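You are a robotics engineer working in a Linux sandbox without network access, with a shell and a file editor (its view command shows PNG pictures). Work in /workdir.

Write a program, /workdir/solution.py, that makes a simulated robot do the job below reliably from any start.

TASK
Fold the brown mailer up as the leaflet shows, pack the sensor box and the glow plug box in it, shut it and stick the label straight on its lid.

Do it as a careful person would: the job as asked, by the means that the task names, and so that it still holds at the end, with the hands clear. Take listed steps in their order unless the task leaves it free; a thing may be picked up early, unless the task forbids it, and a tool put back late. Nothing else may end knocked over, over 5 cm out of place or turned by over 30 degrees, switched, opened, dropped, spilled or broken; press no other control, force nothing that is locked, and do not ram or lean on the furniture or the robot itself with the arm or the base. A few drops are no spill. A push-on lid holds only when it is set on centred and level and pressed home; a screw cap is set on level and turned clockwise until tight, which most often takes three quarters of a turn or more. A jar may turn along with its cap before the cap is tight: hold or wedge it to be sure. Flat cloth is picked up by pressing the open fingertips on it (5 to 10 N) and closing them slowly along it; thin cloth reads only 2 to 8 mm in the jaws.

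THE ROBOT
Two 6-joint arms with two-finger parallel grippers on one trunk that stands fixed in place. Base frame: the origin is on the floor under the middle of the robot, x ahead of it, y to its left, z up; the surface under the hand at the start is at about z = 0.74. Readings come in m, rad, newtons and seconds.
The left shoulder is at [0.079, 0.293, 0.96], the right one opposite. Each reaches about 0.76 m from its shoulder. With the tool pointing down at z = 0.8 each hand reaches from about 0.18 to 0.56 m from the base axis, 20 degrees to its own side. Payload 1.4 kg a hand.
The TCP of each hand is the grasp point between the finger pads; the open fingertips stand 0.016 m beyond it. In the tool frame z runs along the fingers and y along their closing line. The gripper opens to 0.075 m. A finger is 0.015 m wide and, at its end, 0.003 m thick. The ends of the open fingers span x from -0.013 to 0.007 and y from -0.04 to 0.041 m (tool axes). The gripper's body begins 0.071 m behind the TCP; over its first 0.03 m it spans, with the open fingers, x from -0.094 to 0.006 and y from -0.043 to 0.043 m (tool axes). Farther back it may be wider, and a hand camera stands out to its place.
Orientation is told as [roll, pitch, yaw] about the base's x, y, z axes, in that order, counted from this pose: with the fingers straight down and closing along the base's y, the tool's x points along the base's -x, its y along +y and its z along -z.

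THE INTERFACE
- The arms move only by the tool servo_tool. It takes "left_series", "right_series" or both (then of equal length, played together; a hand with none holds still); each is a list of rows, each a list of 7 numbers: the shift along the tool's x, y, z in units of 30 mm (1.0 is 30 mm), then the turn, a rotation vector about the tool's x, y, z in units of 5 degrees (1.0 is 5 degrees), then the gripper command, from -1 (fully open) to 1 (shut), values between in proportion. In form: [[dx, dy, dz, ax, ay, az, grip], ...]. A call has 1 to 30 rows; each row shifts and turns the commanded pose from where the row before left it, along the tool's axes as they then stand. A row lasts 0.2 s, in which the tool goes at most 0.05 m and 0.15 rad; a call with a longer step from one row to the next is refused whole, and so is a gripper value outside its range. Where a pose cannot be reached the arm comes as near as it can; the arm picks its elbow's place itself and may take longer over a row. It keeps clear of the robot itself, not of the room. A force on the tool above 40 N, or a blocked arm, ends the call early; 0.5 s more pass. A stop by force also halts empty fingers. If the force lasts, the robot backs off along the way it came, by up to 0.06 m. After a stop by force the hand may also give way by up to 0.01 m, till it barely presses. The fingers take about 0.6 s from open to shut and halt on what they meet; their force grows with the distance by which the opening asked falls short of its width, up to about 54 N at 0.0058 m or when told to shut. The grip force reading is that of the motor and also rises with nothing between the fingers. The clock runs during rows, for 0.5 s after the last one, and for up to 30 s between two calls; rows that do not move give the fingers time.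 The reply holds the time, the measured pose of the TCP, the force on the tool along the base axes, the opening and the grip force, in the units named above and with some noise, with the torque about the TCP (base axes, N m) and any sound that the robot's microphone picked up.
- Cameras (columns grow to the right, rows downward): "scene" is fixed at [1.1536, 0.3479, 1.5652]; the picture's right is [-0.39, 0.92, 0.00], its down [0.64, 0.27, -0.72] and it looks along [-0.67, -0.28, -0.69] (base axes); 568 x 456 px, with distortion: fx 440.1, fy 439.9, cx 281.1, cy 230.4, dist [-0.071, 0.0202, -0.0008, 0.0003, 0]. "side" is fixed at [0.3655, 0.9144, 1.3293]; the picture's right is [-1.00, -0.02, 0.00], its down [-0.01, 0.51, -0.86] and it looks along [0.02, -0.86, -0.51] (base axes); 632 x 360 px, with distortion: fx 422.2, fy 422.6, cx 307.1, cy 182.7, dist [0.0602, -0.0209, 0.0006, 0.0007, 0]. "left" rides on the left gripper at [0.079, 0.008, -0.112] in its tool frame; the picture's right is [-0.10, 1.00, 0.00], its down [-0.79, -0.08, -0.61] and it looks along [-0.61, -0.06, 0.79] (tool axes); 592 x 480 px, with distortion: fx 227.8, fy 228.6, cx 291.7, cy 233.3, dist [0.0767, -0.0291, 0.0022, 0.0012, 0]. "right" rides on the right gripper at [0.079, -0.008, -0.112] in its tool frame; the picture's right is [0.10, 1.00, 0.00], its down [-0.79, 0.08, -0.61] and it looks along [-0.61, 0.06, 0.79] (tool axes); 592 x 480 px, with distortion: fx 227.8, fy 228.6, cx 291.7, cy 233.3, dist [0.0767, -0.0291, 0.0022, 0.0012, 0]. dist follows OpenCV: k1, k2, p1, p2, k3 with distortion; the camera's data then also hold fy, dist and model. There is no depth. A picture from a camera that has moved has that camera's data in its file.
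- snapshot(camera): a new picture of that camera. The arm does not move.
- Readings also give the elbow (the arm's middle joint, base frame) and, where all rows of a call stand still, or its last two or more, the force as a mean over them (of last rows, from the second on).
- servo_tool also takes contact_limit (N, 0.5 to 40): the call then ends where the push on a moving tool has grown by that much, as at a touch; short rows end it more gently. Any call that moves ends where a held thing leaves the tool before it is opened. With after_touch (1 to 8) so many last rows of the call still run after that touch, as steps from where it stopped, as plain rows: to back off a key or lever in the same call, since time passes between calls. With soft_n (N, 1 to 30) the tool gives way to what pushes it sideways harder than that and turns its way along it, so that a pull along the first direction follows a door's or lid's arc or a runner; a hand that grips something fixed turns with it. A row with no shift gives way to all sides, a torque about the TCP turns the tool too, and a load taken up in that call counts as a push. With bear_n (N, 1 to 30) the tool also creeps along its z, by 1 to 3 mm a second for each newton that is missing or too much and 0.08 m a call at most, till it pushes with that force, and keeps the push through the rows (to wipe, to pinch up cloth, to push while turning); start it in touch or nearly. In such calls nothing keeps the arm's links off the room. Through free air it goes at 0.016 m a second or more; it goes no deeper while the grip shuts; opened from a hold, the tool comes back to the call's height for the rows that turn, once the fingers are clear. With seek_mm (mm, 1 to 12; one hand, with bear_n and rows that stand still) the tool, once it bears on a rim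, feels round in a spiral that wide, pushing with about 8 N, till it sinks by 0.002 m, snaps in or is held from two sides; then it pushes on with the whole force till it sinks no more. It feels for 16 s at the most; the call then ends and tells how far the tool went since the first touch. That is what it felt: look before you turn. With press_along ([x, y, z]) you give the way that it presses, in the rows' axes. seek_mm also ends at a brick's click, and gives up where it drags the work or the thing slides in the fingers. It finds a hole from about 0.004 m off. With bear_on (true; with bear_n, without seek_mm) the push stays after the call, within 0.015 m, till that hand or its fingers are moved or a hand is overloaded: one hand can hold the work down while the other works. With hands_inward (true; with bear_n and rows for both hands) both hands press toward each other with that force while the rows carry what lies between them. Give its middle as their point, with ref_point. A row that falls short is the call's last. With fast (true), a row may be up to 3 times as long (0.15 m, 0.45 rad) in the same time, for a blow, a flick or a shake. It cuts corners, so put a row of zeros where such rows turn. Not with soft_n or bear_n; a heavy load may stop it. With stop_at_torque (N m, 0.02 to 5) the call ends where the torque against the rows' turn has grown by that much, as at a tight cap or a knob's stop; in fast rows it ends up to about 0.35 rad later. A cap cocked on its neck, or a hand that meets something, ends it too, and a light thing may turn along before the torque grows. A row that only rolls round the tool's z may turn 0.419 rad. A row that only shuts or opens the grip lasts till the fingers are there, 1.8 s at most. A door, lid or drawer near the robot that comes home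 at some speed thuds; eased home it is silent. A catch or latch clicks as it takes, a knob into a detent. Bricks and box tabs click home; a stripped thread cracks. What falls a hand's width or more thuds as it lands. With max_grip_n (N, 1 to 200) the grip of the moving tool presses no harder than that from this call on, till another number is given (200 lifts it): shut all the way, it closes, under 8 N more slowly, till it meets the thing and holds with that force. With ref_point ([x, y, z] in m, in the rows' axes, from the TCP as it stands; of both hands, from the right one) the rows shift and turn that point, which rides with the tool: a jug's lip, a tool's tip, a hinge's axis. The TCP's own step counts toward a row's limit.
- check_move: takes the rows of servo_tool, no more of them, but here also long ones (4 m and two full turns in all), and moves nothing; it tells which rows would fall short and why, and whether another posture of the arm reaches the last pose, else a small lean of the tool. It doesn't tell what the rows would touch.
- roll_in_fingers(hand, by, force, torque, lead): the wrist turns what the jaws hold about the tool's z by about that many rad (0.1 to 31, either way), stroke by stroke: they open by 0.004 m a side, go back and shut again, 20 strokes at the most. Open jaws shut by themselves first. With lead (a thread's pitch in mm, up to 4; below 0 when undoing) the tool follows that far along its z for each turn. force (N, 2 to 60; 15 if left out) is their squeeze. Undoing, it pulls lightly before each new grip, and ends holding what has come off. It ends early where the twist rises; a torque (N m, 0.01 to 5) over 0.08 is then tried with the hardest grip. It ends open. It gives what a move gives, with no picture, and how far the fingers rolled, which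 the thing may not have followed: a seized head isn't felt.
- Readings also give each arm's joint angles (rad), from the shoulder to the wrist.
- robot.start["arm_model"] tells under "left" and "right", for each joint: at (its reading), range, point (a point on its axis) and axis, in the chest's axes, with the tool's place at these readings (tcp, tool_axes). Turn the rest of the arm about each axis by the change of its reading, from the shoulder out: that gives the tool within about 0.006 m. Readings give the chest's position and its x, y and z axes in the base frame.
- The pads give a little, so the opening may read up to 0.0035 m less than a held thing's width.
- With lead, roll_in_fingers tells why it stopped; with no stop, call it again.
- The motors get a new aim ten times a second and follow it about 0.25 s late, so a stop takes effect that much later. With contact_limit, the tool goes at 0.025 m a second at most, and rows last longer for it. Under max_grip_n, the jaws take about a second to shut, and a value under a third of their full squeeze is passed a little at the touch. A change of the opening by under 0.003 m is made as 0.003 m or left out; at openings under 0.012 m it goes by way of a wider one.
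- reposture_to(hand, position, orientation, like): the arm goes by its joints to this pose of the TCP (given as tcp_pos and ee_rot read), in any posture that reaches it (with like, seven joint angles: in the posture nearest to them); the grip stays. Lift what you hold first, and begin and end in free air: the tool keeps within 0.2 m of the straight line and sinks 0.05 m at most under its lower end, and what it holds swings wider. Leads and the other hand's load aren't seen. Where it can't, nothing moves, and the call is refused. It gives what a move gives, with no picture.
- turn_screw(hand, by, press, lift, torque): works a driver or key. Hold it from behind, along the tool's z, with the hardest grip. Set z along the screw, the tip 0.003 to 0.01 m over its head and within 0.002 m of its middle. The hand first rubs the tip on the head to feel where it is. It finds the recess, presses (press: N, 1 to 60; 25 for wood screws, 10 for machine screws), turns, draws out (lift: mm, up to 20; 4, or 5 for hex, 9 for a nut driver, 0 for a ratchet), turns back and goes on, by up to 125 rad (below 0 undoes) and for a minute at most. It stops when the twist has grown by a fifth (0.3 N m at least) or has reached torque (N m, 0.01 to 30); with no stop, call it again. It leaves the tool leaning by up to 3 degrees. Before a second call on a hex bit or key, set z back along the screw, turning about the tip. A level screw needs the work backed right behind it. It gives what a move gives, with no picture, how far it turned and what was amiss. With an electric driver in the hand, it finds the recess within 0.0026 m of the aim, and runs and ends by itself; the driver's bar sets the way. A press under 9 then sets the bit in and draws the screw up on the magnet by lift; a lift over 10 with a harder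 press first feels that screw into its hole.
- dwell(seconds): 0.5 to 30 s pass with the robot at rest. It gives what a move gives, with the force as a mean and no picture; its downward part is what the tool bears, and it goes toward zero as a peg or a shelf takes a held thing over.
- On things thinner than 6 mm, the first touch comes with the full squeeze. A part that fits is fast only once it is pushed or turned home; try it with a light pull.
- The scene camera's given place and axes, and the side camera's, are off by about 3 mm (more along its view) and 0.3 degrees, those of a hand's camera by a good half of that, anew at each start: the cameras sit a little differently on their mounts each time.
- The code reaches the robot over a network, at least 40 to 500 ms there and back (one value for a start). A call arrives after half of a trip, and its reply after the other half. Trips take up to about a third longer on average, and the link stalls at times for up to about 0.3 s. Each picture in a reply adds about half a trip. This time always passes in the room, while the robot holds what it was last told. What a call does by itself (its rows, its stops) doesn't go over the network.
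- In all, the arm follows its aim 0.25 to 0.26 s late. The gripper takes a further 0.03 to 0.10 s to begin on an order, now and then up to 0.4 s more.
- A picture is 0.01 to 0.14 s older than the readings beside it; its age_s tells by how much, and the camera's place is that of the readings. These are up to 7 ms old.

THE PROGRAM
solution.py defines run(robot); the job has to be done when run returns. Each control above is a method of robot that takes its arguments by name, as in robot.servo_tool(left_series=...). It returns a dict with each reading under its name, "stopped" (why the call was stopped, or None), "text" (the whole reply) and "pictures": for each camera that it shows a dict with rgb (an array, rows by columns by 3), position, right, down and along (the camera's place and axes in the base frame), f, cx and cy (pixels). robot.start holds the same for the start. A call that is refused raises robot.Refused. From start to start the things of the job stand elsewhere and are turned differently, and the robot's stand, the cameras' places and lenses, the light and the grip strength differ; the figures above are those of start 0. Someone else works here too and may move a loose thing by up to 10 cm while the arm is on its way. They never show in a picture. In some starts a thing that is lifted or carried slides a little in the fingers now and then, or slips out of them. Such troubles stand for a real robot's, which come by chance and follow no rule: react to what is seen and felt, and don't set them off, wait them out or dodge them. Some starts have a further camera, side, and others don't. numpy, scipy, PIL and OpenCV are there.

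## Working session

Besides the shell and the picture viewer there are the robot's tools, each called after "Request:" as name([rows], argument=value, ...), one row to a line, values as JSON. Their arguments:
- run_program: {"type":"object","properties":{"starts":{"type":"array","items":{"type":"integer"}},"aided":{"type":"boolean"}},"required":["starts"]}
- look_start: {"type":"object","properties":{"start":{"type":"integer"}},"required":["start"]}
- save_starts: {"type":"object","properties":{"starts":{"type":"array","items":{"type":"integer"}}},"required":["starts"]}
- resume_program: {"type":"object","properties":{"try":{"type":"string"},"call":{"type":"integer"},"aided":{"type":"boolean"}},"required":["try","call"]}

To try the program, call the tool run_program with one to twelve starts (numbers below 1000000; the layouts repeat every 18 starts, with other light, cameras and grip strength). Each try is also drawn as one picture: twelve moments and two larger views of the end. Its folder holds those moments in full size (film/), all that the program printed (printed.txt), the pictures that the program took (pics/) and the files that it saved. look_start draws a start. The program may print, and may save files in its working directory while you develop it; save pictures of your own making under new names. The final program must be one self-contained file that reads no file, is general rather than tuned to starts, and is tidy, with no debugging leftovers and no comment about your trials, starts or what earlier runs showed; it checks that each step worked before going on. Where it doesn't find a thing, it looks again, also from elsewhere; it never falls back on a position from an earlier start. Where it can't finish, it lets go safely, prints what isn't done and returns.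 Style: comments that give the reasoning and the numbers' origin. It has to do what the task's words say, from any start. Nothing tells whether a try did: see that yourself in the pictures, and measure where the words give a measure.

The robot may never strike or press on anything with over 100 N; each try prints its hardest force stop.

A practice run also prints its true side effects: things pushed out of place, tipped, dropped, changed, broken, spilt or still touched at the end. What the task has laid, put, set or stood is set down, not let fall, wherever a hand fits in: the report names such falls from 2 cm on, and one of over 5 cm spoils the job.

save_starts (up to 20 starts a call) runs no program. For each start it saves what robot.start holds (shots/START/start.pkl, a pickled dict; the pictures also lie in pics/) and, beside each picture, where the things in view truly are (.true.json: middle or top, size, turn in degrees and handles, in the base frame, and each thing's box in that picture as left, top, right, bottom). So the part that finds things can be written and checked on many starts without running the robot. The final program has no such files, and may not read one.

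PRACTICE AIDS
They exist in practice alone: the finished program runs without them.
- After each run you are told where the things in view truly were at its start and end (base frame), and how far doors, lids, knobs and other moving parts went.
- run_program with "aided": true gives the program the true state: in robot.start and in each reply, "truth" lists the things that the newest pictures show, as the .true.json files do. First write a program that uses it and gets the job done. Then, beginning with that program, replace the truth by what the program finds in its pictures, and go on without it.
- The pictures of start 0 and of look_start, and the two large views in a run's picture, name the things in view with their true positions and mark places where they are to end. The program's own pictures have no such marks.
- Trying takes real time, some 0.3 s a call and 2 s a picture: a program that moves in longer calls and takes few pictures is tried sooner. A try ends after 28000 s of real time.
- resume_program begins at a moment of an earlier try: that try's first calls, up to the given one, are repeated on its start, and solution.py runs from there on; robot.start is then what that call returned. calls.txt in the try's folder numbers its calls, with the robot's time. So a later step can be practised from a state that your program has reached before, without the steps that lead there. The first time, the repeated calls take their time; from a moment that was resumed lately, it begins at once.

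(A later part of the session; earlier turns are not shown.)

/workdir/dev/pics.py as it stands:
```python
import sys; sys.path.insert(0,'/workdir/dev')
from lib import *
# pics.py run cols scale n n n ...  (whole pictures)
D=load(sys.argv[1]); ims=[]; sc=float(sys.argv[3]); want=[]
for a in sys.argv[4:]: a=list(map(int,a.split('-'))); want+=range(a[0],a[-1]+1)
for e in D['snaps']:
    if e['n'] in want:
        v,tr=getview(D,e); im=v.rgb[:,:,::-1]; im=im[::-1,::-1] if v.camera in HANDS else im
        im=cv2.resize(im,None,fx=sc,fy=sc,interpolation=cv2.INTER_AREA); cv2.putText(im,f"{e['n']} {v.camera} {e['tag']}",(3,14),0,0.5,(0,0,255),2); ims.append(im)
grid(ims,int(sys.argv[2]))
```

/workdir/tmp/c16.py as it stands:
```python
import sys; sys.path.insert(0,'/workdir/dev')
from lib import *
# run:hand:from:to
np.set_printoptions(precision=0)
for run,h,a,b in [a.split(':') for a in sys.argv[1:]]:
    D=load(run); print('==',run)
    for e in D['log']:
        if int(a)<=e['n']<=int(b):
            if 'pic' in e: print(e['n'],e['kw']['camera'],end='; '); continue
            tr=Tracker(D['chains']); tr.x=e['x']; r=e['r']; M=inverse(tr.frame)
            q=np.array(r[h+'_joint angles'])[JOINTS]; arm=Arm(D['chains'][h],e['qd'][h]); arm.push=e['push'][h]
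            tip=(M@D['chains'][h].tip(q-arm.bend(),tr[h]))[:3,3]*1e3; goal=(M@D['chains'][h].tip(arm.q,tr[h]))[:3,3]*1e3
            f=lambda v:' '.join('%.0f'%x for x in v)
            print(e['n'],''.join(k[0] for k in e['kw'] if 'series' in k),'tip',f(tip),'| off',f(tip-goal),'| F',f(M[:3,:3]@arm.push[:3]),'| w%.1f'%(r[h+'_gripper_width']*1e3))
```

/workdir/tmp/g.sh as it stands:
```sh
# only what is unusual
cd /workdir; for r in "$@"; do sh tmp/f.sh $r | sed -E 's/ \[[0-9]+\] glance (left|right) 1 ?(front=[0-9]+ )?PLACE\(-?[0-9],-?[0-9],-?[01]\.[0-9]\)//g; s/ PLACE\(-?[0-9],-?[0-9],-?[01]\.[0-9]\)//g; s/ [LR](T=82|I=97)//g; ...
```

View /workdir/tmp/a.png

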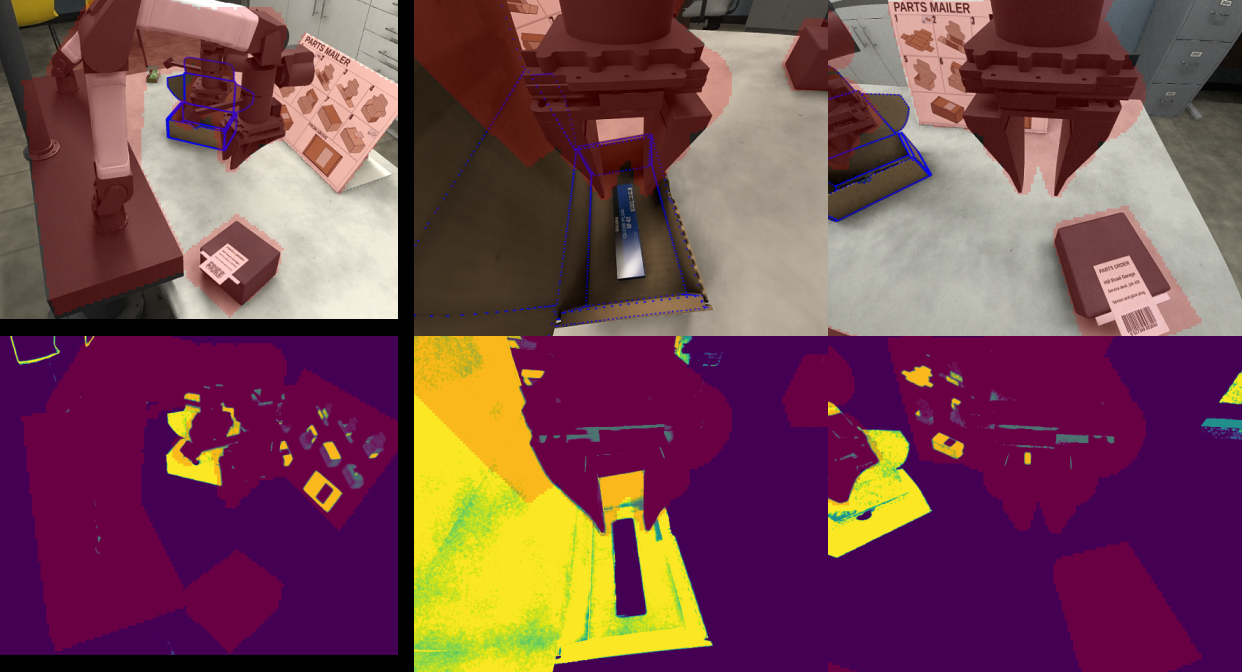

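```bash
cd /workdir && cat dev/bench.py | cut -c1-260; sed -n 100,184p src/60_aims.py; grep -A12 "== shutting" runs/066_start112/full.txt | head -12; python3 tmp/c16.py 066_start112:right:788:827 066_start112:left:782:827 | awk '/^==/{n++} n==1||NR%4==0'
```

```text
"""My own rough bench model (from my measurements) with a robot-like interface, to try motions quickly."""
import os; os.environ['MUJOCO_GL']='disable'; os.environ['OPENBLAS_NUM_THREADS']='1'
from scipy.spatial import ConvexHull
import sys; sys.path.insert(0,'/workdir/dev')
import mujoco, pickle, copy
from lib import *
_D=pickle.load(open('/workdir/runs/005_start5/log.pkl','rb')); MODEL,CHEST=_D['model'],_D['chest']; del _D
def S(v): return ' '.join('%.6g'%x for x in np.ravel(v))
def Q(R): return S(Rotation.from_matrix(R).as_quat()[[3,0,1,2]])
def slab(rows,s): return np.array([(x,s*y,z) for z,x0,x1,t in rows for x in (x0,x1) for y in (0,t)])/1000
BENCH_BOXES={'sensor box':((75,42,21),0.06,'0.1 0.6 0.2 1'),'glow plug box':((115,30,19),0.05,'0.1 0.2 0.8 1')}
def xml(place,boxes,P):
    A=[];B=[];ACT=[];EQ=[]
    def mesh(name,V,extra): A.append(f'<mesh name="{name}" vertex="{S(V)}"/>'); return f'<geom type="mesh" mesh="{name}" {extra}/>'
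    def panel(n):
        par,pt,ax,o=PANELS[n]; o=o.copy(); k=n.replace(' ','_')
        if n=='front': o=np.array([(-90,-54),(90,-54),(90,-120.3),(-90,-120.3)])/1000
        if 'outer' in n: o[:,1]*=0.995
        if 0: o=np.array([(a,b) for a in (o[:,0].min(),o[:,0].max()) for b in (o[:,1].min(),o[:,1].max())])
        V=np.vstack([np.c_[o,np.full(len(o),z)] for z in (0.0001,CARD-0.0001)])
        s=f'<body name="{k}" '+(f'pos="{place[0]} {place[1]} {TABLE}" quat="{Q(turn(Z*place[2]))}"><freejoint name="mailer"/>' if n=='floor' else '>')
        if n!='floor':
            L=np.ptp(o@ax[:2]) if 'wing' not in n else 0.096
            s+=f'<joint name="{k}" pos="{S(pt)}" axis="{S(ax)}" range="-1.22 3.3" stiffness="{P["k"]*L*10*{"lid":P.get("kl",1),"tuck":P.get("kt",0.6)}.get(k,1)}" damping="{0.03*L*2}" armature="0.00005" frictionloss="0.01" solreffriction="0.004 1" solimpfrictio
        ex=f'class="card" density="{P["rho"]}"'
        if len(o)==4 and 'inner' not in n and 'top' not in n: c=(V.max(0)+V.min(0))/2; s+=f'<geom type="box" pos="{S(c)}" size="{S(np.ptp(V,axis=0)/2)}" {ex}/>'
        else: s+=mesh(k,V,ex)
        return s+''.join(panel(m) for m in NAMES if PANELS[m][0]==n)+'</body>'
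    B.append(panel('floor'))
    for n,(x,y,a) in boxes.items():
        sz,kg,c=BENCH_BOXES[n]; B.append(f'<body name="{n}" pos="{x} {y} {TABLE+sz[2]/2000}" quat="{Q(turn(Z*a))}"><freejoint/><geom type="box" size="{S(np.array(sz)/2000)}" mass="{kg}" rgba="{c}" contype="1" conaffinity="7" friction="0.4"/></body>')
    for i,h in enumerate(HANDS):
        ch=Chain(MODEL[h],np.array(CHEST)); T,pts,axs=ch.links(ch.at); s=''; cc=f'class="arm" contype="{2<<i}" conaffinity="{7-(2<<i)}"'
        hub=pts[4]+axs[4]*((apply(T,[-0.044,0,0])-pts[4])@axs[4]); cm=np.vstack([pts[1:],apply(T,[-0.044,0,-0.135])])
        for j in range(6):
            s+=f'<body name="{h}{j}" gravcomp="1"><inertial pos="{S(cm[j])}" mass="{max(LINK_KG[j],0.2)}" diaginertia="0.001 0.001 0.001"/><joint name="{h}{j}" pos="{S(pts[j])}" axis="{S(axs[j])}" ref="{ch.at[j]}" range="{S(ch.range[j])}" frictionloss="{LAG[j]
            if j==1: s+=f'<geom type="capsule" fromto="{S(pts[1])} {S(pts[2])}" size="0.035" {cc}/>'
            if j==2: s+=f'<geom type="capsule" fromto="{S(pts[2])} {S(pts[3])}" size="0.033" {cc}/>'
            if j==3: s+=f'<geom type="capsule" fromto="{S(pts[3])} {S(hub+unit(pts[4]-hub)*0.05)}" size="0.03" {cc}/>'
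            if j==4: s+=f'<geom type="capsule" fromto="{S(hub)} {S(hub+unit(pts[4]-hub)*0.055)}" size="0.032" {cc}/>'
            ACT.append(f'<position joint="{h}{j}" kp="{P["ks"]/(1/STIFFNESS[j]+FLEX[j])}" kv="{7 if j<3 else 1.0}"/>')
        s+=f'<body name="{h}tip" pos="{S(T[:3,3])}" quat="{Q(T[:3,:3])}" gravcomp="1">'
        s+=f'<geom type="box" pos="-0.04 0 -0.087" size="0.054 0.045 0.015" mass="0.001" {cc}/><geom type="capsule" fromto="-0.044 0 -0.12 -0.044 0 -0.175" size="0.031" mass="0.001" {cc}/>'
        s+=f'<geom type="capsule" fromto="-0.02 0 -0.137 0.08 0 -0.137" size="0.006" mass="0.001" {cc}/><geom type="box" pos="0.088 0 -0.136" size="0.014 0.014 0.014" mass="0.001" {cc}/>'
        for sg,n in ((1,'a'),(-1,'b')):
            s+=f'<body name="{h}{n}" gravcomp="1"><joint name="{h}{n}" type="slide" axis="0 {sg} 0" range="0 0.0376" armature="0.3" damping="20"/>'
            s+=mesh(f'{h}{n}1',slab([(0,-4,7,2.8),(-3,-6,8,3.6),(-16,-10,9,7.5),(-50,-12,12,17),(-72,-12,13,21)],sg),f'mass="0.02" {cc}')
            s+=mesh(f'{h}{n}2',slab([(-15,-9,0,7),(-33,-30,0,11),(-50,-49,0,17),(-72,-70,0,21)],sg),f'mass="0.02" {cc}')
            s+=mesh(f'{h}{n}3',slab([(-56,-55,-50,18),(-62,-94,-50,20),(-72,-94,-50,21)],sg),f'mass="0.02" {cc}')+'</body>'
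        B.append(s+'</body>'*7); EQ.append(f'<joint joint1="{h}a" joint2="{h}b" solref="0.004 1" solimp="0.99 0.999 0.001"/>')
        ACT.append(f'<position joint="{h}a" kp="18000" kv="200" forcerange="-108 108"/>')
    return f'''<mujoco><compiler angle="radian"/><option timestep="0.002" integrator="implicitfast" cone="elliptic" impratio="10" noslip_iterations="3"><flag multiccd="enable"/></option>
<visual><global offwidth="900" offheight="700"/><headlight ambient=".45 .45 .45" diffuse=".5 .5 .5" specular="0 0 0"/></visual>
<default><geom solref="0.008 1" solimp="0.95 0.99 0.0005"/><default class="card"><geom rgba=".8 .6 .35 1" friction="{P["mc"]}" contype="1" conaffinity="7"/></default>
<default class="arm"><geom rgba=".35 .35 .38 1" friction="{P["mf"]}"/></default></default><asset>{"".join(A)}</asset>
<worldbody><light pos="1 0.6 2" dir="-0.6 -0.5 -1" diffuse=".3 .3 .3" directional="true" castshadow="false"/><geom name="table" type="plane" pos="0 0 {TABLE}" size="1 1 .1" rgba=".8 .8 .78 1" friction="{P["mt"]}" priority="1" contype="1" conaffinity="7"/>
<geom name="beam" type="box" pos="{S((BEAM[1]+BEAM[2])/2)}" size="{S((BEAM[2]-BEAM[1])/2)}" rgba=".3 .3 .3 .4" contype="1" conaffinity="7"/>{"".join(B)}</worldbody>
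<equality>{"".join(EQ)}</equality><actuator>{"".join(ACT)}</actuator></mujoco>'''
PAR=dict(k=0.25,rho=170,mt=0.4,mc=0.4,mf=0.6,jf=0.9,ks=1.0,share=0.55)
class Bench:
    Refused=RuntimeError
    def __init__(s,place=(0.37,0,-90),angles={},boxes={},**P):
        s.P={**PAR,**P}; s.m=m=mujoco.MjModel.from_xml_string(xml((place[0],place[1],rad(place[2])),boxes,s.P)); s.d=d=mujoco.MjData(m); s.boxes=list(boxes); s.boxes0=boxes
        s.ch={h:Chain(MODEL[h],np.array(CHEST)) for h in HANDS}; s.ad={h:m.joint(h+'0').qposadr[0] for h in HANDS}
        s.cj=np.array([m.joint(n.replace(' ','_')).qposadr[0] for n in CREASES]); s.ci=np.array([m.joint(n.replace(' ','_')).id for n in CREASES]); s.k0=m.jnt_stiffness[s.ci].copy()
        for n,a in angles.items():
            for k,c in enumerate(CREASES):
                if c==n or c.endswith(' '+n): d.qpos[s.cj[k]]=rad(a)
        m.qpos_spring[s.cj]=d.qpos[s.cj]; s.peak=0; m.dof_frictionloss[m.jnt_dofadr[s.ci]]=s.k0*rad(0.7)
        s.cmd={};s.aim={};s.w={};s.wt={}; s.locked=set(); s.n=0; s.film=[]; s.ren=None; s.hits={}
        for i,h in enumerate(HANDS):
            q=s.ch[h].angles(tool([0.32,-SIDE[h]*0.3,0.98],-X)); d.qpos[s.ad[h]:][:8]=[*q,0.0375,0.0375]; s.aim[h]=q; s.cmd[h]=s.ch[h].tip(q)@inverse(TIP); s.w[h]=s.wt[h]=0.075; d.ctrl[7*i:7*i+7]=[*q,0.0375]
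        mujoco.mj_forward(m,d); s.latch(); s.wait(0.3); s.start=s.read(); s.start.update({'arm_model':MODEL,'chest position':CHEST,'pictures':{}})
    def latch(s):
        for side in HANDS:
            k=[CREASES.index(f'{side} {n}') for n in ('outer','top','inner')]
            if side in s.locked: continue
            e=apply(inverse(s.body('floor'))@s.body(side+'_inner'),mm(SIDE[side]*END_X,0,1.4))
            if abs(e[0])>0.0845 and e[2]<0.007 and s.d.qpos[s.cj[k[1]]]+s.d.qpos[s.cj[k[2]]]>2.8:
                s.locked.add(side); s.m.qpos_spring[s.cj[k]]=np.pi/2; s.m.jnt_stiffness[s.ci[k]]=8; s.click=True
    def crease(s):
        free=s.m.jnt_stiffness[s.ci]<5; a=s.d.qpos[s.cj]; r=s.m.qpos_spring[s.cj]; y=rad(10); k=s.P['share']
        lo=k*(a-y); hi=k*(a+y); r=np.where(a>0,np.maximum(r,lo),np.minimum(r,hi))
        r=r+(a>0)*np.maximum((k+0.1)*(a-y)-r,0)*0.01/13+(a<0)*np.minimum((k+0.1)*(a+y)-r,0)*0.01/13
        r=np.where(r>0,np.minimum(r,np.maximum(a+1.2*y,0)),np.maximum(r,np.minimum(a-1.2*y,0)))
        s.m.qpos_spring[s.cj[free]]=r[free]
    def body(s,n): b=s.d.body(n); return pose(b.xpos,b.xmat.reshape(3,3))
    def tick(s):
        m,d=s.m,s.d
        for i,h in enumerate(HANDS):
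            d.ctrl[7*i:7*i+6]+=0.1*(s.aim[h]-d.ctrl[7*i:7*i+6]); s.w[h]+=np.clip(s.wt[h]-s.w[h],-0.00125,0.00125); d.ctrl[7*i+6]=s.w[h]/2
        mujoco.mj_step(m,d,5)
        a=d.qpos[s.cj]; s.crease()
        if a.max()>1.3: s.latch()
    def wait(s,t):
        for _ in range(int(t*100)): s.tick()
    def read(s):
        r={'time_s':s.d.time,'stopped':None,'text':'','pictures':{}}
        for i,h in enumerate(HANDS):
            q=s.d.qpos[s.ad[h]:][:6].copy(); q=q+(s.d.ctrl[7*i:7*i+6]-q)*FLEX/(1/STIFFNESS+FLEX); r[h+'_joint angles']=list(np.insert(q,2,0)); r[h+'_gripper_width']=2*s.d.qpos[s.ad[h]+6]; r[h+'_finger_force']=abs(s.d.actuator_force[7*i+6])/2
            r[h+'_contact_force']=-np.linalg.lstsq(s.ch[h].jacobian(q).T,s.d.actuator_force[7*i:7*i+6],rcond=None)[0][:3]
        return r
    def servo_tool(s,max_grip_n=None,contact_limit=None,**kw):
        s.n+=1; rows={h:kw[h+'_series'] for h in HANDS if h+'_series' in kw}; short={}; s.click=False
        for k in range(len(next(iter(rows.values())))):
            new={}
            for h,R in rows.items():
                r=np.array(R[k]); assert np.linalg.norm(r[:3])*0.03<=0.0501 and np.linalg.norm(r[3:6])*rad(5)<=0.1501,('long row',r)
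                s.cmd[h]=s.cmd[h]@pose(r[:3]*0.03,turn(r[3:6]*rad(5))); q=s.ch[h].angles(s.cmd[h]@TIP); miss=-s.ch[h].margin(q); q=s.aim[h] if miss>0.5 else np.clip(q,*s.ch[h].range.T); new[h]=(s.aim[h],q)
                if miss>0.004: short[h+' hand out of reach']=miss
                s.wt[h]=(1-r[6])/2*0.075-(0.006 if r[6]>0.999 else 0)
                if max_grip_n: s.m.actuator_forcerange[7*HANDS.index(h)+6,0]=-2*min(54,max_grip_n)
            for t in range(20):
                for h,(a,b) in new.items(): s.aim[h]=a+(b-a)*(t+1)/20
                s.tick()
            s.note()
        s.wait(0.7); s.note(); r={**s.read(),**short}
        if s.click: r['heard']='click, click'
        return r
    def dwell(s,seconds): s.wait(seconds); return s.read()
    def contacts(s,least=0.3):
        out={}; f=np.zeros(6)
        for i,c in enumerate(s.d.contact):
            mujoco.mj_contactForce(s.m,s.d,i,f); n=tuple(s.m.geom(g).name or s.m.body(s.m.geom_bodyid[g]).name for g in c.geom); out[n]=out.get(n,0)+f[0]
        return {k:v for k,v in out.items() if v>least}
    def note(s):
        for k,v in s.contacts().items():
            if any(n[-1].isdigit() or n.endswith('tip') for n in k) or 'beam' in k or (k[0][:-1] in HANDS and k[1][:-1] in HANDS): s.hits[k]=max(s.hits.get(k,0),v)
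    def state(s):
        T=s.body('floor'); return np.r_[T[:2,3],np.arctan2(T[1,0],T[0,0]),s.d.qpos[s.cj]]
    def text(s):
        x=s.state(); T=s.body('floor'); ab=lambda n:''.join(w[0] for w in n.split()).upper() if ' ' in n else n
        return f'({x[0]*1000:.0f},{x[1]*1000:.0f},{deg(x[2]):.0f}) up {1000*(T[2,3]-TABLE):.0f} tilt {deg(np.arccos(min(1,T[2,2]))):.0f} '+' '.join(f'{ab(n)}={deg(a):.0f}' for n,a in zip(CREASES,x[3:]) if abs(a)>0.05)
    def shot(s,label='',az=0,el=30,span=0.44,size=(360,270)):
        m,d=s.m,s.d
        if s.ren is None:
            s.ren=[]; sph=unit(np.array([(np.cos(a)*np.cos(e),np.sin(a)*np.cos(e),np.sin(e)) for a in rad(np.arange(0,360,45)) for e in rad([-60,0,60])]))
                t,z=m.geom_type[g],m.geom_size[g]
                if t==7: i=m.geom_dataid[g]; V=m.mesh_vert[m.mesh_vertadr[i]:][:m.mesh_vertnum[i]].astype(float)
                elif t==6 and m.geom(g).name!='beam': V=np.array([(a,b,c) for a in(-1,1) for b in(-1,1) for c in(-1,1)])*z
                elif t==3 and m.body(m.geom_bodyid[g]).name[-1] not in '12': V=np.vstack([sph*z[0]+Z*z[1],sph*z[0]-Z*z[1]])
                else: continue
                H=ConvexHull(V); s.ren.append((g,V,H.simplices,H.equations[:,:3]))
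        x=s.state(); a=x[2]+rad(90+az); f=np.r_[np.cos(rad(el))*heading(a)[:2],-np.sin(rad(el))]; r=heading(a-np.pi/2); R=np.array([r,np.cross(f,r),f]); w,h=size
        im=np.full((h,w,3),225,np.uint8); zb=np.full((h,w),9.0); c=np.array([x[0],x[1],0.815])
        for g,V,F,N in s.ren:
            G=d.geom_xmat[g].reshape(3,3); P=(V@G.T+d.geom_xpos[g]-c)@R.T; uv=P[:,:2]*w/span+[w/2,h/2]; n=N@G.T@R.T; col=m.geom_rgba[g][2::-1]*255; bn=m.body(m.geom_bodyid[g]).name
            if 'ear' in bn or 'wing' in bn or bn=='tuck' or 'inner' in bn: col=col*[0.8,0.85,1.1]
            for t,nn in zip(F,n):
                if nn[2]>-1e-3: continue
                p=uv[t]; lo=np.maximum(np.floor(p.min(0)).astype(int),0); hi=np.minimum(np.ceil(p.max(0)).astype(int)+1,size)
                if (hi<=lo).any(): continue
                k=np.zeros((hi[1]-lo[1],hi[0]-lo[0]),np.uint8); cv2.fillConvexPoly(k,((p-lo)*8).astype(np.int32),1,shift=3)
                z=np.clip(P[t[0],2]-(nn[0]*(np.arange(lo[0],hi[0])[None]-p[0,0])+nn[1]*(np.arange(lo[1],hi[1])[:,None]-p[0,1]))*span/w/nn[2],P[t,2].min(),P[t,2].max())
                Zb=zb[lo[1]:hi[1],lo[0]:hi[0]]; ok=(k>0)&(z<Zb); Zb[ok]=z[ok]; im[lo[1]:hi[1],lo[0]:hi[0]][ok]=np.clip(col*(0.7+0.5*nn@unit([0.4,-0.7,-0.6])),0,255)
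        im[np.abs(cv2.Laplacian(np.minimum(zb,1),cv2.CV_64F))>0.012]//=2; cv2.putText(im,label,(3,14),0,0.5,(0,0,255),1); s.film.append(im)
    def save(s): return dict(d=copy.copy(s.d),spring=s.m.qpos_spring.copy(),k=s.m.jnt_stiffness.copy(),fr=s.m.actuator_forcerange.copy(),py=copy.deepcopy((s.cmd,s.aim,s.w,s.wt,s.locked,s.peak)))
    def load(s,st):
        s.d=copy.copy(st['d']); s.m.qpos_spring[:]=st['spring']; s.m.jnt_stiffness[:]=st['k']; s.m.actuator_forcerange[:]=st['fr']; s.cmd,s.aim,s.w,s.wt,s.locked,s.peak=copy.deepcopy(st['py'])
class BJob(Job):
    noise=0
    def glance(s,h): s.look()
    def find_box(s,n): s.look()
    def find_label(s): s.labelled=True
    def look(s,*a,**k):
        x=s.robot.state()
        for n in s.robot.boxes if not len(s.arms['left'].load) else ():
            T=s.robot.body(n); h=np.array(BENCH_BOXES[n][0])/2000; s.things[n]=block(shifted(T,-h[2]*Z),h*[-1,-1,0],h*[1,1,2])
            if np.linalg.norm(T[:2,3]-x[:2])<0.08: del s.things[n]; s.packed[n]=place_of(inverse(s.robot.body('floor'))@T)
        s.tracker.x[:len(x)]=x+s.noise*np.r_[0.001,0.001,0.007,np.full(len(x)-3,0.03)]*np.random.randn(len(x))
    show=None
    def trace(s,label,az=None,el=30):
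        if s.show is not None and not label.startswith(s.show): return
        b=s.robot; c={k:v for k,v in b.contacts().items() if any(n[:-1] in HANDS or n[:-3] in HANDS for n in k)}
        print(f'{label:9s} t={b.d.time:.0f}',b.text(),'|',' '.join(f'{k[0]}/{k[1]}:{v:.0f}' for k,v in c.items()).replace('right','R').replace('left','L'),'| hits '+' '.join(f'{k[0]}/{k[1]}:{v:.0f}' for k,v in b.hits.items()) if b.hits else ''); b.hits={}
        for a in ([] if az is None else np.atleast_1d(az)): b.shot(label,a,el)
def start(*a,**k):
    b=Bench(*a,**k); g=BJob(b); g.look(); return b,g
def keep(b,g,name): pickle.dump((b.save(),{h:{k:v for k,v in a.__dict__.items() if k!='chain'} for h,a in g.arms.items()},g.tracker.x,g.reading,b.P,b.boxes0),open(f'/workdir/tmp/bench_{name}.pkl','wb'))
def again(name):
    st,arms,x,r,P,boxes=pickle.load(open(f'/workdir/tmp/bench_{name}.pkl','rb')); b,g=start(boxes=boxes,**P); b.load(st); g.tracker.x=x; g.reading=r
    for h in HANDS: g.arms[h].__dict__.update(arms[h])
    return b,g
import contextlib,traceback,time
@contextlib.contextmanager
def trial(b,cols=4):
    t0=time.time()
    try: yield
    except Exception: traceback.print_exc(limit=-6); b.shot('error',60)
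    print('%.0fs calls %d'%(time.time()-t0,b.n))
    if b.film: grid(b.film,cols)

def ridge_aim(side):
    return at(side, (88, 0, 70), 0, 8, 0, 36)


def box_grasp(flip=1, lean=0, width=None):
    """Jaws across a box's width, in a frame under its middle."""
    return Aim(tool(0.007 * Z, flip * X, lean), width)


# Where the boxes are let go: y, and a tilt that keeps the wrist off the standing lid.
BERTHS = {"glow plug box": (2, 8), "sensor box": (24, 17)}


def berth_aim(name, lean=0):
    y, tilt = BERTHS[name]
    return box_grasp(-1, lean).within(pose(mm(-9, y, 2.8) + BOXES[name][1] / 2 * np.sin(rad(tilt)) * Z, turn(X * rad(tilt))))


def spread_aim(share):
    """The jaws opening from beside the back wall, the hind finger nearly staying where it is."""
    return at("right", (-9, 33 - 13 * share, 12), 180, 12, -90, 46 * share)


def lid_frame(lid, tuck):
    """Takes the mailer's frame along with a tuck that was upright."""
    return about(mm(0, WALL_Y, 1.4 + LID_Y - WALL_Y), X * rad(lid)) @ about(mm(0, WALL_Y, 1.4 + TUCK_Y - WALL_Y), X * rad(tuck))


def tuck_grasp(side, lid, tuck, width=None):
    """Jaws across the tuck, 22 mm from its crease, the wrist leaning out to the side."""
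    return Aim(lid_frame(lid, tuck) @ at(side, (42, WALL_Y, 195), 0, 50, 0).at, width and width / 1000)


def wing_aim(side, lid, x, ahead, width):
    """Jaws across the lid's plane, the front fingertip at x and so many mm ahead of that plane."""
    aim = at(side, (x, WALL_Y - ahead, 127), -13, 70, -13, width)
    across = aim.at[:3, 1] * np.sign(aim.at[1, 1])
    return Aim(lid_frame(lid, 0) @ shifted(aim.at, across * width / 2000), aim.width)


WING = [(125, 16, 56), (114, 33, 58), (99, 43, 60), (80, 43, 58), (60, 38, 50), (46, 32, 42)]


def rim_aim(side):
    """Shut fingertips on a side wall's top, the hand leaning out of the lid's way."""
    return at(side, (91, -5, 71), -120, 35, -15, 3)


def tuck_aim(lid, tuck, r=46, width=74, off=3):
    """Jaws astride the tuck's crease: the front fingertip r mm along the tuck, the hind finger behind the lid."""
    axes = turn(X * rad(max(0, lid - 12))) @ at("right", Z, 0, np.interp(lid, [10, 60], [42, 10])).at[:3, :3]
    tip = on_panel("tuck", (15, TUCK_Y + r, -off), back=90, lid=lid, tuck=tuck)
    return Aim(pose((tip + axes[:, 1] * np.sign(axes[1, 1]) * width / 2) / 1000, axes), width / 1000)


# The tuck passes inside the front wall only when bent by 107 degrees, with the lid at about 56.
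TUCK_IN = [(18, 108, 44, 50), (36, 117, 41, 44), (56, 116, 34, 37), (69, 112, 26, 29)]


def lid_press(y, z, lean, width, newtons):
    """The hind fingertip on the lid while the front one lets the tuck go."""
    aim = at("right", (15, y, z), 0, lean, -78, width)
    return aim.moved(-aim.at[:3, 1] * np.sign(aim.at[1, 1]) * width / 2000).pushing(-newtons * Z)


LID_DOWN = [lid_press(-27, 100, 20, 40, 6), lid_press(-32, 72, 12, 44, 11)]


def label_aim(y, z, pitch, swing, flip, width=None):
    """Jaws over and under the label's near end, in its frame; swing turns the hand in the label's plane."""
    level = np.array([flip * X, -flip * Z, Y]).T
    return Aim(pose(mm(0, y, z), turn(-X * rad(pitch)) @ turn(Z * rad(swing)) @ level), width and width / 1000)


LABEL_SEAT = pose(mm(20, 0, 69))   # the label's frame on the shut lid, as on the leaflet's last picture
LAY = [(-6, 72), (-6, 53), (-18, 34), (-23, 17)]


def label_press(hand, y):
    """Both fingertips on the laid label, side by side across it."""
    return at(hand, (20 * SIDE[hand], y, 68), -90, 10, -90, 30)


LABEL_PINS = [at("left", (-20, 22, 68), camera, lean, toward) for lean in (25, 38, 50) for toward in (20, 50) for camera in (0, 40, -40)]
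  == shutting the lid
  to [375.  60.] -105 room 1.30
[780 t=1024] look 0.95 (371,59,-105) LW=97 RW=91 
[782 t=1028] glance left 1   PLACE(-1,-7,0.1)
[813 t=1059] tuck 10  l off[0.5 0.9 2.5] F[ 0.  0. -20.] r off[-2.2 12.9 9.3] F[-4.6 -1.4 -8.8] w2.7/74.6 | (371,65,-105) LI=101 RW=94
[819 t=1066] tuck  l off[0.3 0.8 2.3] F[ 0.  0. -20.] r off[-13.3  0.7 16.2] F[-1.6 3. -9.4] w2.6/43.1 | 
[825 t=1073] pinch  l off[-33.4 -23. -53.4] F[ 0.  0. -20.] r off[0.6 0.7 -1.1] F[-0.5 1.2 -0.9] w3.8/27.9 | 
[826 t=1076] shut  l off[-33.4 -23. -53.4] F[ 0.  0. -20.] r off[20. -14. -31.8] F[ 0.  0. -11.] w3.8/44.3 | 
[833 t=1108] look 0.90 (391,48,-93) lid=12 tuck=65 LW=90 LI=97  !LW=90(97)
[837 t=1108] look 0.90   !LW=90(97)
  == shutting the lid
  to [375.  40.] -100 room 1.30
== 066_start112
788 right; 789 r tip 17 77 221 | off 2 -1 2 | F 0 0 0 | w74.4
790 r tip 16 76 220 | off 1 -2 1 | F -1 0 -1 | w74.4
791 r tip 15 78 219 | off -0 -1 -0 | F -1 1 -1 | w74.4
792 r tip 16 69 207 | off 1 1 -4 | F -1 1 -1 | w74.4
793 r tip 16 68 207 | off 0 0 -4 | F -1 0 -0 | w74.4
794 r tip 14 56 210 | off -1 2 4 | F -0 0 1 | w74.4
795 r tip 14 42 205 | off -1 2 4 | F -1 0 -0 | w74.4
796 r tip 15 41 203 | off -0 1 3 | F -1 0 -1 | w74.3
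797 r tip 14 31 198 | off -1 -0 1 | F -1 0 -1 | w74.3
798 r tip 14 24 193 | off -1 0 1 | F -1 0 -1 | w74.3
799 r tip 14 16 189 | off -1 1 1 | F -1 0 -1 | w74.3
800 r tip 14 9 185 | off -1 0 1 | F -1 -0 -1 | w74.3
801 r tip 14 3 182 | off -1 0 2 | F -1 -0 -2 | w74.3
802 r tip 14 -4 177 | off -1 -0 2 | F -1 -0 -2 | w74.3
803 r tip 15 -10 170 | off 0 -2 0 | F -1 0 -2 | w74.4
804 r tip 15 -10 168 | off -1 3 4 | F -1 0 -3 | w74.5
805 r tip 14 -11 167 | off -1 2 3 | F -2 0 -4 | w74.5
806 r tip 14 -12 162 | off -1 3 6 | F -2 0 -4 | w74.5
807 r tip 14 -13 159 | off -1 2 3 | F -2 0 -6 | w74.5
808 r tip 15 -4 163 | off 0 1 6 | F -3 0 -6 | w74.5
809 r tip 16 -3 161 | off 0 1 4 | F -4 1 -8 | w74.5
810 r tip 15 16 164 | off -0 9 7 | F -4 1 -9 | w74.5
811 r tip 14 14 164 | off -1 7 7 | F -5 0 -9 | w74.5
812 r tip 13 32 165 | off -2 14 9 | F -5 -0 -9 | w74.5
813 r tip 13 31 165 | off -2 13 9 | F -5 -1 -9 | w74.6
814 r tip 7 -1 163 | off -8 -10 16 | F -5 -2 -9 | w49.5
815 r tip 6 -32 140 | off -9 -34 -1 | F -4 0 -9 | w49.1
816 r tip 4 -16 143 | off -11 -12 9 | F -3 4 -8 | w45.8
817 r tip 2 0 146 | off -13 10 19 | F -3 5 -8 | w43.1
818 r tip 1 -3 146 | off -14 7 19 | F -2 4 -9 | w43.1
819 r tip 2 -9 143 | off -13 1 16 | F -2 3 -9 | w43.1
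820 r tip 3 -25 131 | off -13 -10 9 | F -1 3 -9 | w43.0
821 r tip 3 -32 120 | off -12 -13 3 | F -1 4 -9 | w39.8
822 r tip 3 -32 115 | off -12 -9 4 | F -0 6 -8 | w39.9
823 r tip 37 -22 84 | off 22 6 -23 | F 0 6 -8 | w36.9
824 r tip 21 -29 92 | off 6 4 -7 | F -1 3 -3 | w33.9
825 r tip 16 -39 91 | off 1 1 -1 | F -1 1 -1 | w27.9
826 r tip 35 -68 36 | off 20 -14 -32 | F 0 0 -11 | w44.3
827  tip 35 -68 36 | off 20 -14 -32 | F 0 0 -11 | w44.3
785 l tip -91 -6 76 | off 0 -1 -3 | F -1 0 3 | w3.8
790 r tip -89 -3 73 | off 0 1 2 | F 0 0 -20 | w2.6
794 r tip -89 -3 73 | off 0 1 2 | F 0 0 -20 | w2.6
798 r tip -89 -3 73 | off 0 1 2 | F 0 0 -20 | w2.7
802 r tip -89 -3 73 | off 0 1 2 | F 0 0 -20 | w2.7
806 r tip -89 -3 73 | off 0 1 2 | F 0 0 -20 | w2.7
810 r tip -89 -3 73 | off 0 1 2 | F 0 0 -20 | w2.7
814 r tip -89 -3 73 | off 0 1 2 | F 0 0 -20 | w2.6
818 r tip -89 -3 73 | off 0 1 2 | F 0 0 -20 | w2.7
822 r tip -89 -3 73 | off 0 1 2 | F 0 0 -20 | w2.6
826 r tip -123 -27 18 | off -33 -23 -53 | F 0 0 -20 | w3.8
```

```bash
cd /workdir && for r in 060_start2 060_start7 062_start21 063_start32 065_start42 065_start104 066_start117 066_start100 066_start112; do echo $r; grep -E "\] (tuck|pinch|shut) " runs/$r/full.txt | sed -E 's/ t=[0-9]+//; s/F\[ ?-?0\. +-?0\. -20\.\]//; s/ +/ /g' | cut -c1-130; done; python3 tmp/c16.py 065_start42:right:790:821 | cut -d' ' -f3- | paste - - ; python3 dev/pics.py 066_start112 3 0.8 777-780 782 788
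```

```text
060_start2
[803] tuck 8 l off[1.9 1.7 1.4] r off[0.2 -2.1 1. ] F[0.1 0.3 -0.9] w1.3/74.6 | back=91 lid=11 tuck=92
[812] tuck l off[1.9 1.7 1.4] r off[-2.3 1.8 1.7] F[-0.3 0.3 -4. ] w1.3/44.7 | lid=31 tuck=115
[821] pinch l off[1.9 1.7 1.4] r off[3.2 -1.4 -3.2] F[0. 0.3 -0.8] w1.3/29.1 | lid=69 tuck=108
[823] shut l off[1.6 1.7 1.2] r off[2.6 -1.4 -6.5] F[ 0. 0. -11.] w1.3/44.5 | front=89 lid=92 tuck=88
060_start7
[992] tuck 18 l off[1.1 2.2 1.1] r off[0.6 -2.3 -1.4] F[-0.4 1.1 -2.6] w1.5/73.5 | back=91 lid=13 tuck=101
[997] tuck l off[1.1 2.2 1.1] r off[-2. -1.4 0.8] F[-1.6 0.7 -5.3] w1.3/44.5 | lid=32 tuck=115
[1006] pinch l off[1.1 2.2 1.1] r off[2.3 -1.1 -3.6] F[-0.3 1.7 -1.3] w1.5/28.1 | (371,59,-104) lid=70 tuck=106
[1008] shut l off[1.1 2.2 1.1] r off[0.5 -2.4 -6.7] F[ 0. 0. -11.] w1.5/44.7 | lid=92 tuck=88
062_start21
[866] tuck 20 l off[2.5 0.2 1.7] r off[1.2 -0.1 2.7] F[-0.7 0.9 -1.5] w2.1/73.6 | LT=85
[871] tuck l off[2.5 0.2 1.7] r off[-1.7 -2.2 -0.4] F[-2.6 1.6 -5.6] w1.8/45.3 | 
[878] pinch l off[-0.5 -0.6 1.1] r off[0.3 0.6 -0.1] F[0.8 0.3 -1. ] w1.8/29.4 | 
[879] shut l off[-0.4 -0.6 1.2] r off[4. -1.3 -5.5] F[ 0. 0. -11.] w2.1/43.0 | 
[899] shut l off[0.8 0.5 1.5] r off[10. -6.3 -5.3] F[ 0. 0. -11.] w1.8/44.4 | lid=92 LW=97 LT=85 LI=94
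[919] shut l off[1.2 1.3 1.1] r off[12.7 -5.9 -5.9] F[ 0. 0. -11.] w1.8/44.4 | lid=92 LW=97 LT=85 LI=94
[939] shut l off[1.8 -0.1 0.9] r off[13.2 -6.8 -5.7] F[ 0. 0. -11.] w1.8/44.4 | lid=92 LW=97 LT=85 LI=94
[959] shut l off[0.4 0.5 1.6] r off[11.6 -6.1 -6.2] F[ 0. 0. -11.] w1.8/44.4 | lid=92 LW=97 LT=85 LI=94
063_start32
[930] tuck 22 l off[1.6 0.1 1.3] r off[0.1 1.8 2. ] F[0.5 1. -1.1] w2.0/74.5 | (385,65,-105) RW=96 RT=85 RI=94
[935] tuck l off[1.6 0.1 1.3] r off[-0.7 1.5 1.8] F[-0.7 0.8 -3.8] w2.0/44.7 | 
[942] pinch l off[-2.1 -1.2 -2.6] r off[0.3 -1.3 -0.1] F[0.1 0.5 -0.6] w2.0/29.0 | 
[943] shut l off[-2.1 -1.2 -2.6] r off[3.5 -4.6 -7.2] F[ 0. 0. -11.] w2.0/43.0 | 
065_start42
[809] tuck 12 l off[3. -1.4 0.9] r off[0. -2.7 0.4] F[0.9 0. -0.2] w2.5/74.4 | (344,-65,-91) LW=98 RW=98 RT=87 RI=93
[814] tuck l off[2.8 -1.8 0.8] r off[0.3 -0.1 2.8] F[-1.5 1.5 -5.2] w2.5/45.8 | 
[821] pinch l off[3.1 -2.1 0.6] r off[1.3 0.2 2.1] F[0.4 -1.7 1.3] w2.5/28.9 | 
[822] shut l off[2.9 -1.9 0.4] r off[1.9 -5. -6.1] F[ 0. 0. -11.] w2.5/44.5 | 
065_start104
[822] tuck 12 l off[1.2 -0.1 1. ] r off[-0.1 -1.1 1.6] F[-0.7 0.3 -1.1] w1.3/74.5 | (370,5,-90) RT=85
[829] tuck l off[0.2 -0.3 1. ] r off[-3.2 5.5 8.2] F[1.9 -1.1 -6.3] w1.3/58.4 | 
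[836] pinch l off[1.6 -0.8 1.1] r off[-0.8 0.7 2.2] F[-1.6 1.3 -0. ] w1.3/28.6 | 
[837] shut l off[1.6 -1.1 0.8] r off[-1. -3.8 -5.6] F[ 0. 0. -11.] w1.3/44.1 | 
066_start117
[821] tuck 22 l off[0.3 2.1 2.5] r off[-0.5 -0.5 0.6] F[1. 0.8 -1. ] w1.4/73.6 | (379,49,-105) RW=96
[824] tuck l off[0.3 2.1 2.5] r off[-0.5 -2. -0.7] F[0.7 1.4 -1.8] w1.4/43.7 | 
[830] pinch l off[0.3 2.1 2.5] r off[2.5 0.1 0.2] F[1.3 0.9 -1.1] w1.4/30.6 | 
[831] shut l off[0.3 2.1 2.5] r off[3.4 -4.3 -5.8] F[ 0. 0. -11.] w1.4/43.0 | 
066_start100
[846] tuck 21 l off[2.6 -1.9 1.5] r off[0.1 -1.2 1.6] F[0.1 0.9 -1.1] w2.2/73.4 | RW=98 RT=87 RI=93
[853] tuck l off[2.6 -1.9 1.5] r off[-1.6 -0. 3.2] F[-1.4 1.8 -5.7] w2.2/43.9 | 
[862] pinch l off[0.7 -2.6 1. ] r off[2.5 -0.2 -2.6] F[-0.1 0.4 -0.1] w2.2/30.6 | 
[863] shut l off[0.4 -2.6 0.7] r off[2.4 -0. -5.4] F[ 0. 0. -11.] w2.2/42.8 | 
066_start112
[813] tuck 10 l off[0.5 0.9 2.5] r off[-2.2 12.9 9.3] F[-4.6 -1.4 -8.8] w2.7/74.6 | (371,65,-105) LI=101 RW=94
[819] tuck l off[0.3 0.8 2.3] r off[-13.3 0.7 16.2] F[-1.6 3. -9.4] w2.6/43.1 | 
[825] pinch l off[-33.4 -23. -53.4] r off[0.6 0.7 -1.1] F[-0.5 1.2 -0.9] w3.8/27.9 | 
[826] shut l off[-33.4 -23. -53.4] r off[20. -14. -31.8] F[ 0. 0. -11.] w3.8/44.3 | 
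	tip 75 -54 95 | off 0 1 -2 | F 0 0 0 | w33.5
tip 17 79 246 | off 2 -1 -3 | F 0 0 0 | w74.4	793 r tip 16 80 216 | off 1 -1 -3 | F 0 0 0 | w74.4
tip 15 80 216 | off 0 -1 -3 | F 0 -0 1 | w74.4	tip 16 79 216 | off 1 -1 -4 | F 1 -0 2 | w74.4
tip 14 72 218 | off -1 2 6 | F 1 -0 3 | w74.4	tip 15 71 214 | off -0 0 2 | F 0 -0 1 | w74.4
tip 17 59 207 | off 2 2 1 | F 0 -0 1 | w74.2	tip 14 49 203 | off -1 1 1 | F -0 -0 0 | w74.2
tip 13 40 199 | off -2 1 1 | F -0 -0 0 | w74.2	tip 14 32 194 | off -1 -0 1 | F 0 -0 0 | w74.2
tip 14 26 188 | off -1 1 1 | F 0 -0 -0 | w74.2	tip 14 16 180 | off -1 1 1 | F 0 -0 -0 | w74.2
tip 14 13 174 | off -1 2 2 | F 1 -0 -0 | w74.2	tip 14 12 173 | off -1 2 1 | F 0 -1 -1 | w74.2
tip 15 12 164 | off -0 -1 -3 | F 1 -1 -1 | w74.2	tip 15 16 163 | off 0 -5 -1 | F 1 -1 0 | w74.2
tip 15 18 163 | off 0 -3 -0 | F 1 -0 -0 | w74.4	tip 15 22 159 | off 0 -3 0 | F 1 0 -0 | w74.4
tip 16 14 154 | off 1 -3 1 | F 1 0 -1 | w62.4	tip 16 11 150 | off 1 2 2 | F 0 1 -1 | w50.4
tip 15 6 144 | off 0 4 3 | F -0 1 -2 | w47.6	tip 15 -3 137 | off 0 1 3 | F -1 1 -3 | w45.9
tip 15 -10 130 | off 0 -0 3 | F -2 1 -5 | w45.8	tip 15 -15 123 | off -0 -1 1 | F -2 3 -7 | w43.7
tip 15 -27 102 | off -0 -8 -15 | F -2 3 -8 | w38.6	tip 14 -29 104 | off -1 -5 -7 | F -0 -0 -1 | w38.0
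tip 15 -28 105 | off -0 -0 -1 | F 0 -1 2 | w35.2	tip 14 -32 101 | off -1 2 2 | F 1 -2 3 | w32.5
tip 16 -38 95 | off 1 1 3 | F 1 -3 3 | w28.9	tip 16 -39 94 | off 1 0 2 | F 0 -2 1 | w28.9
```

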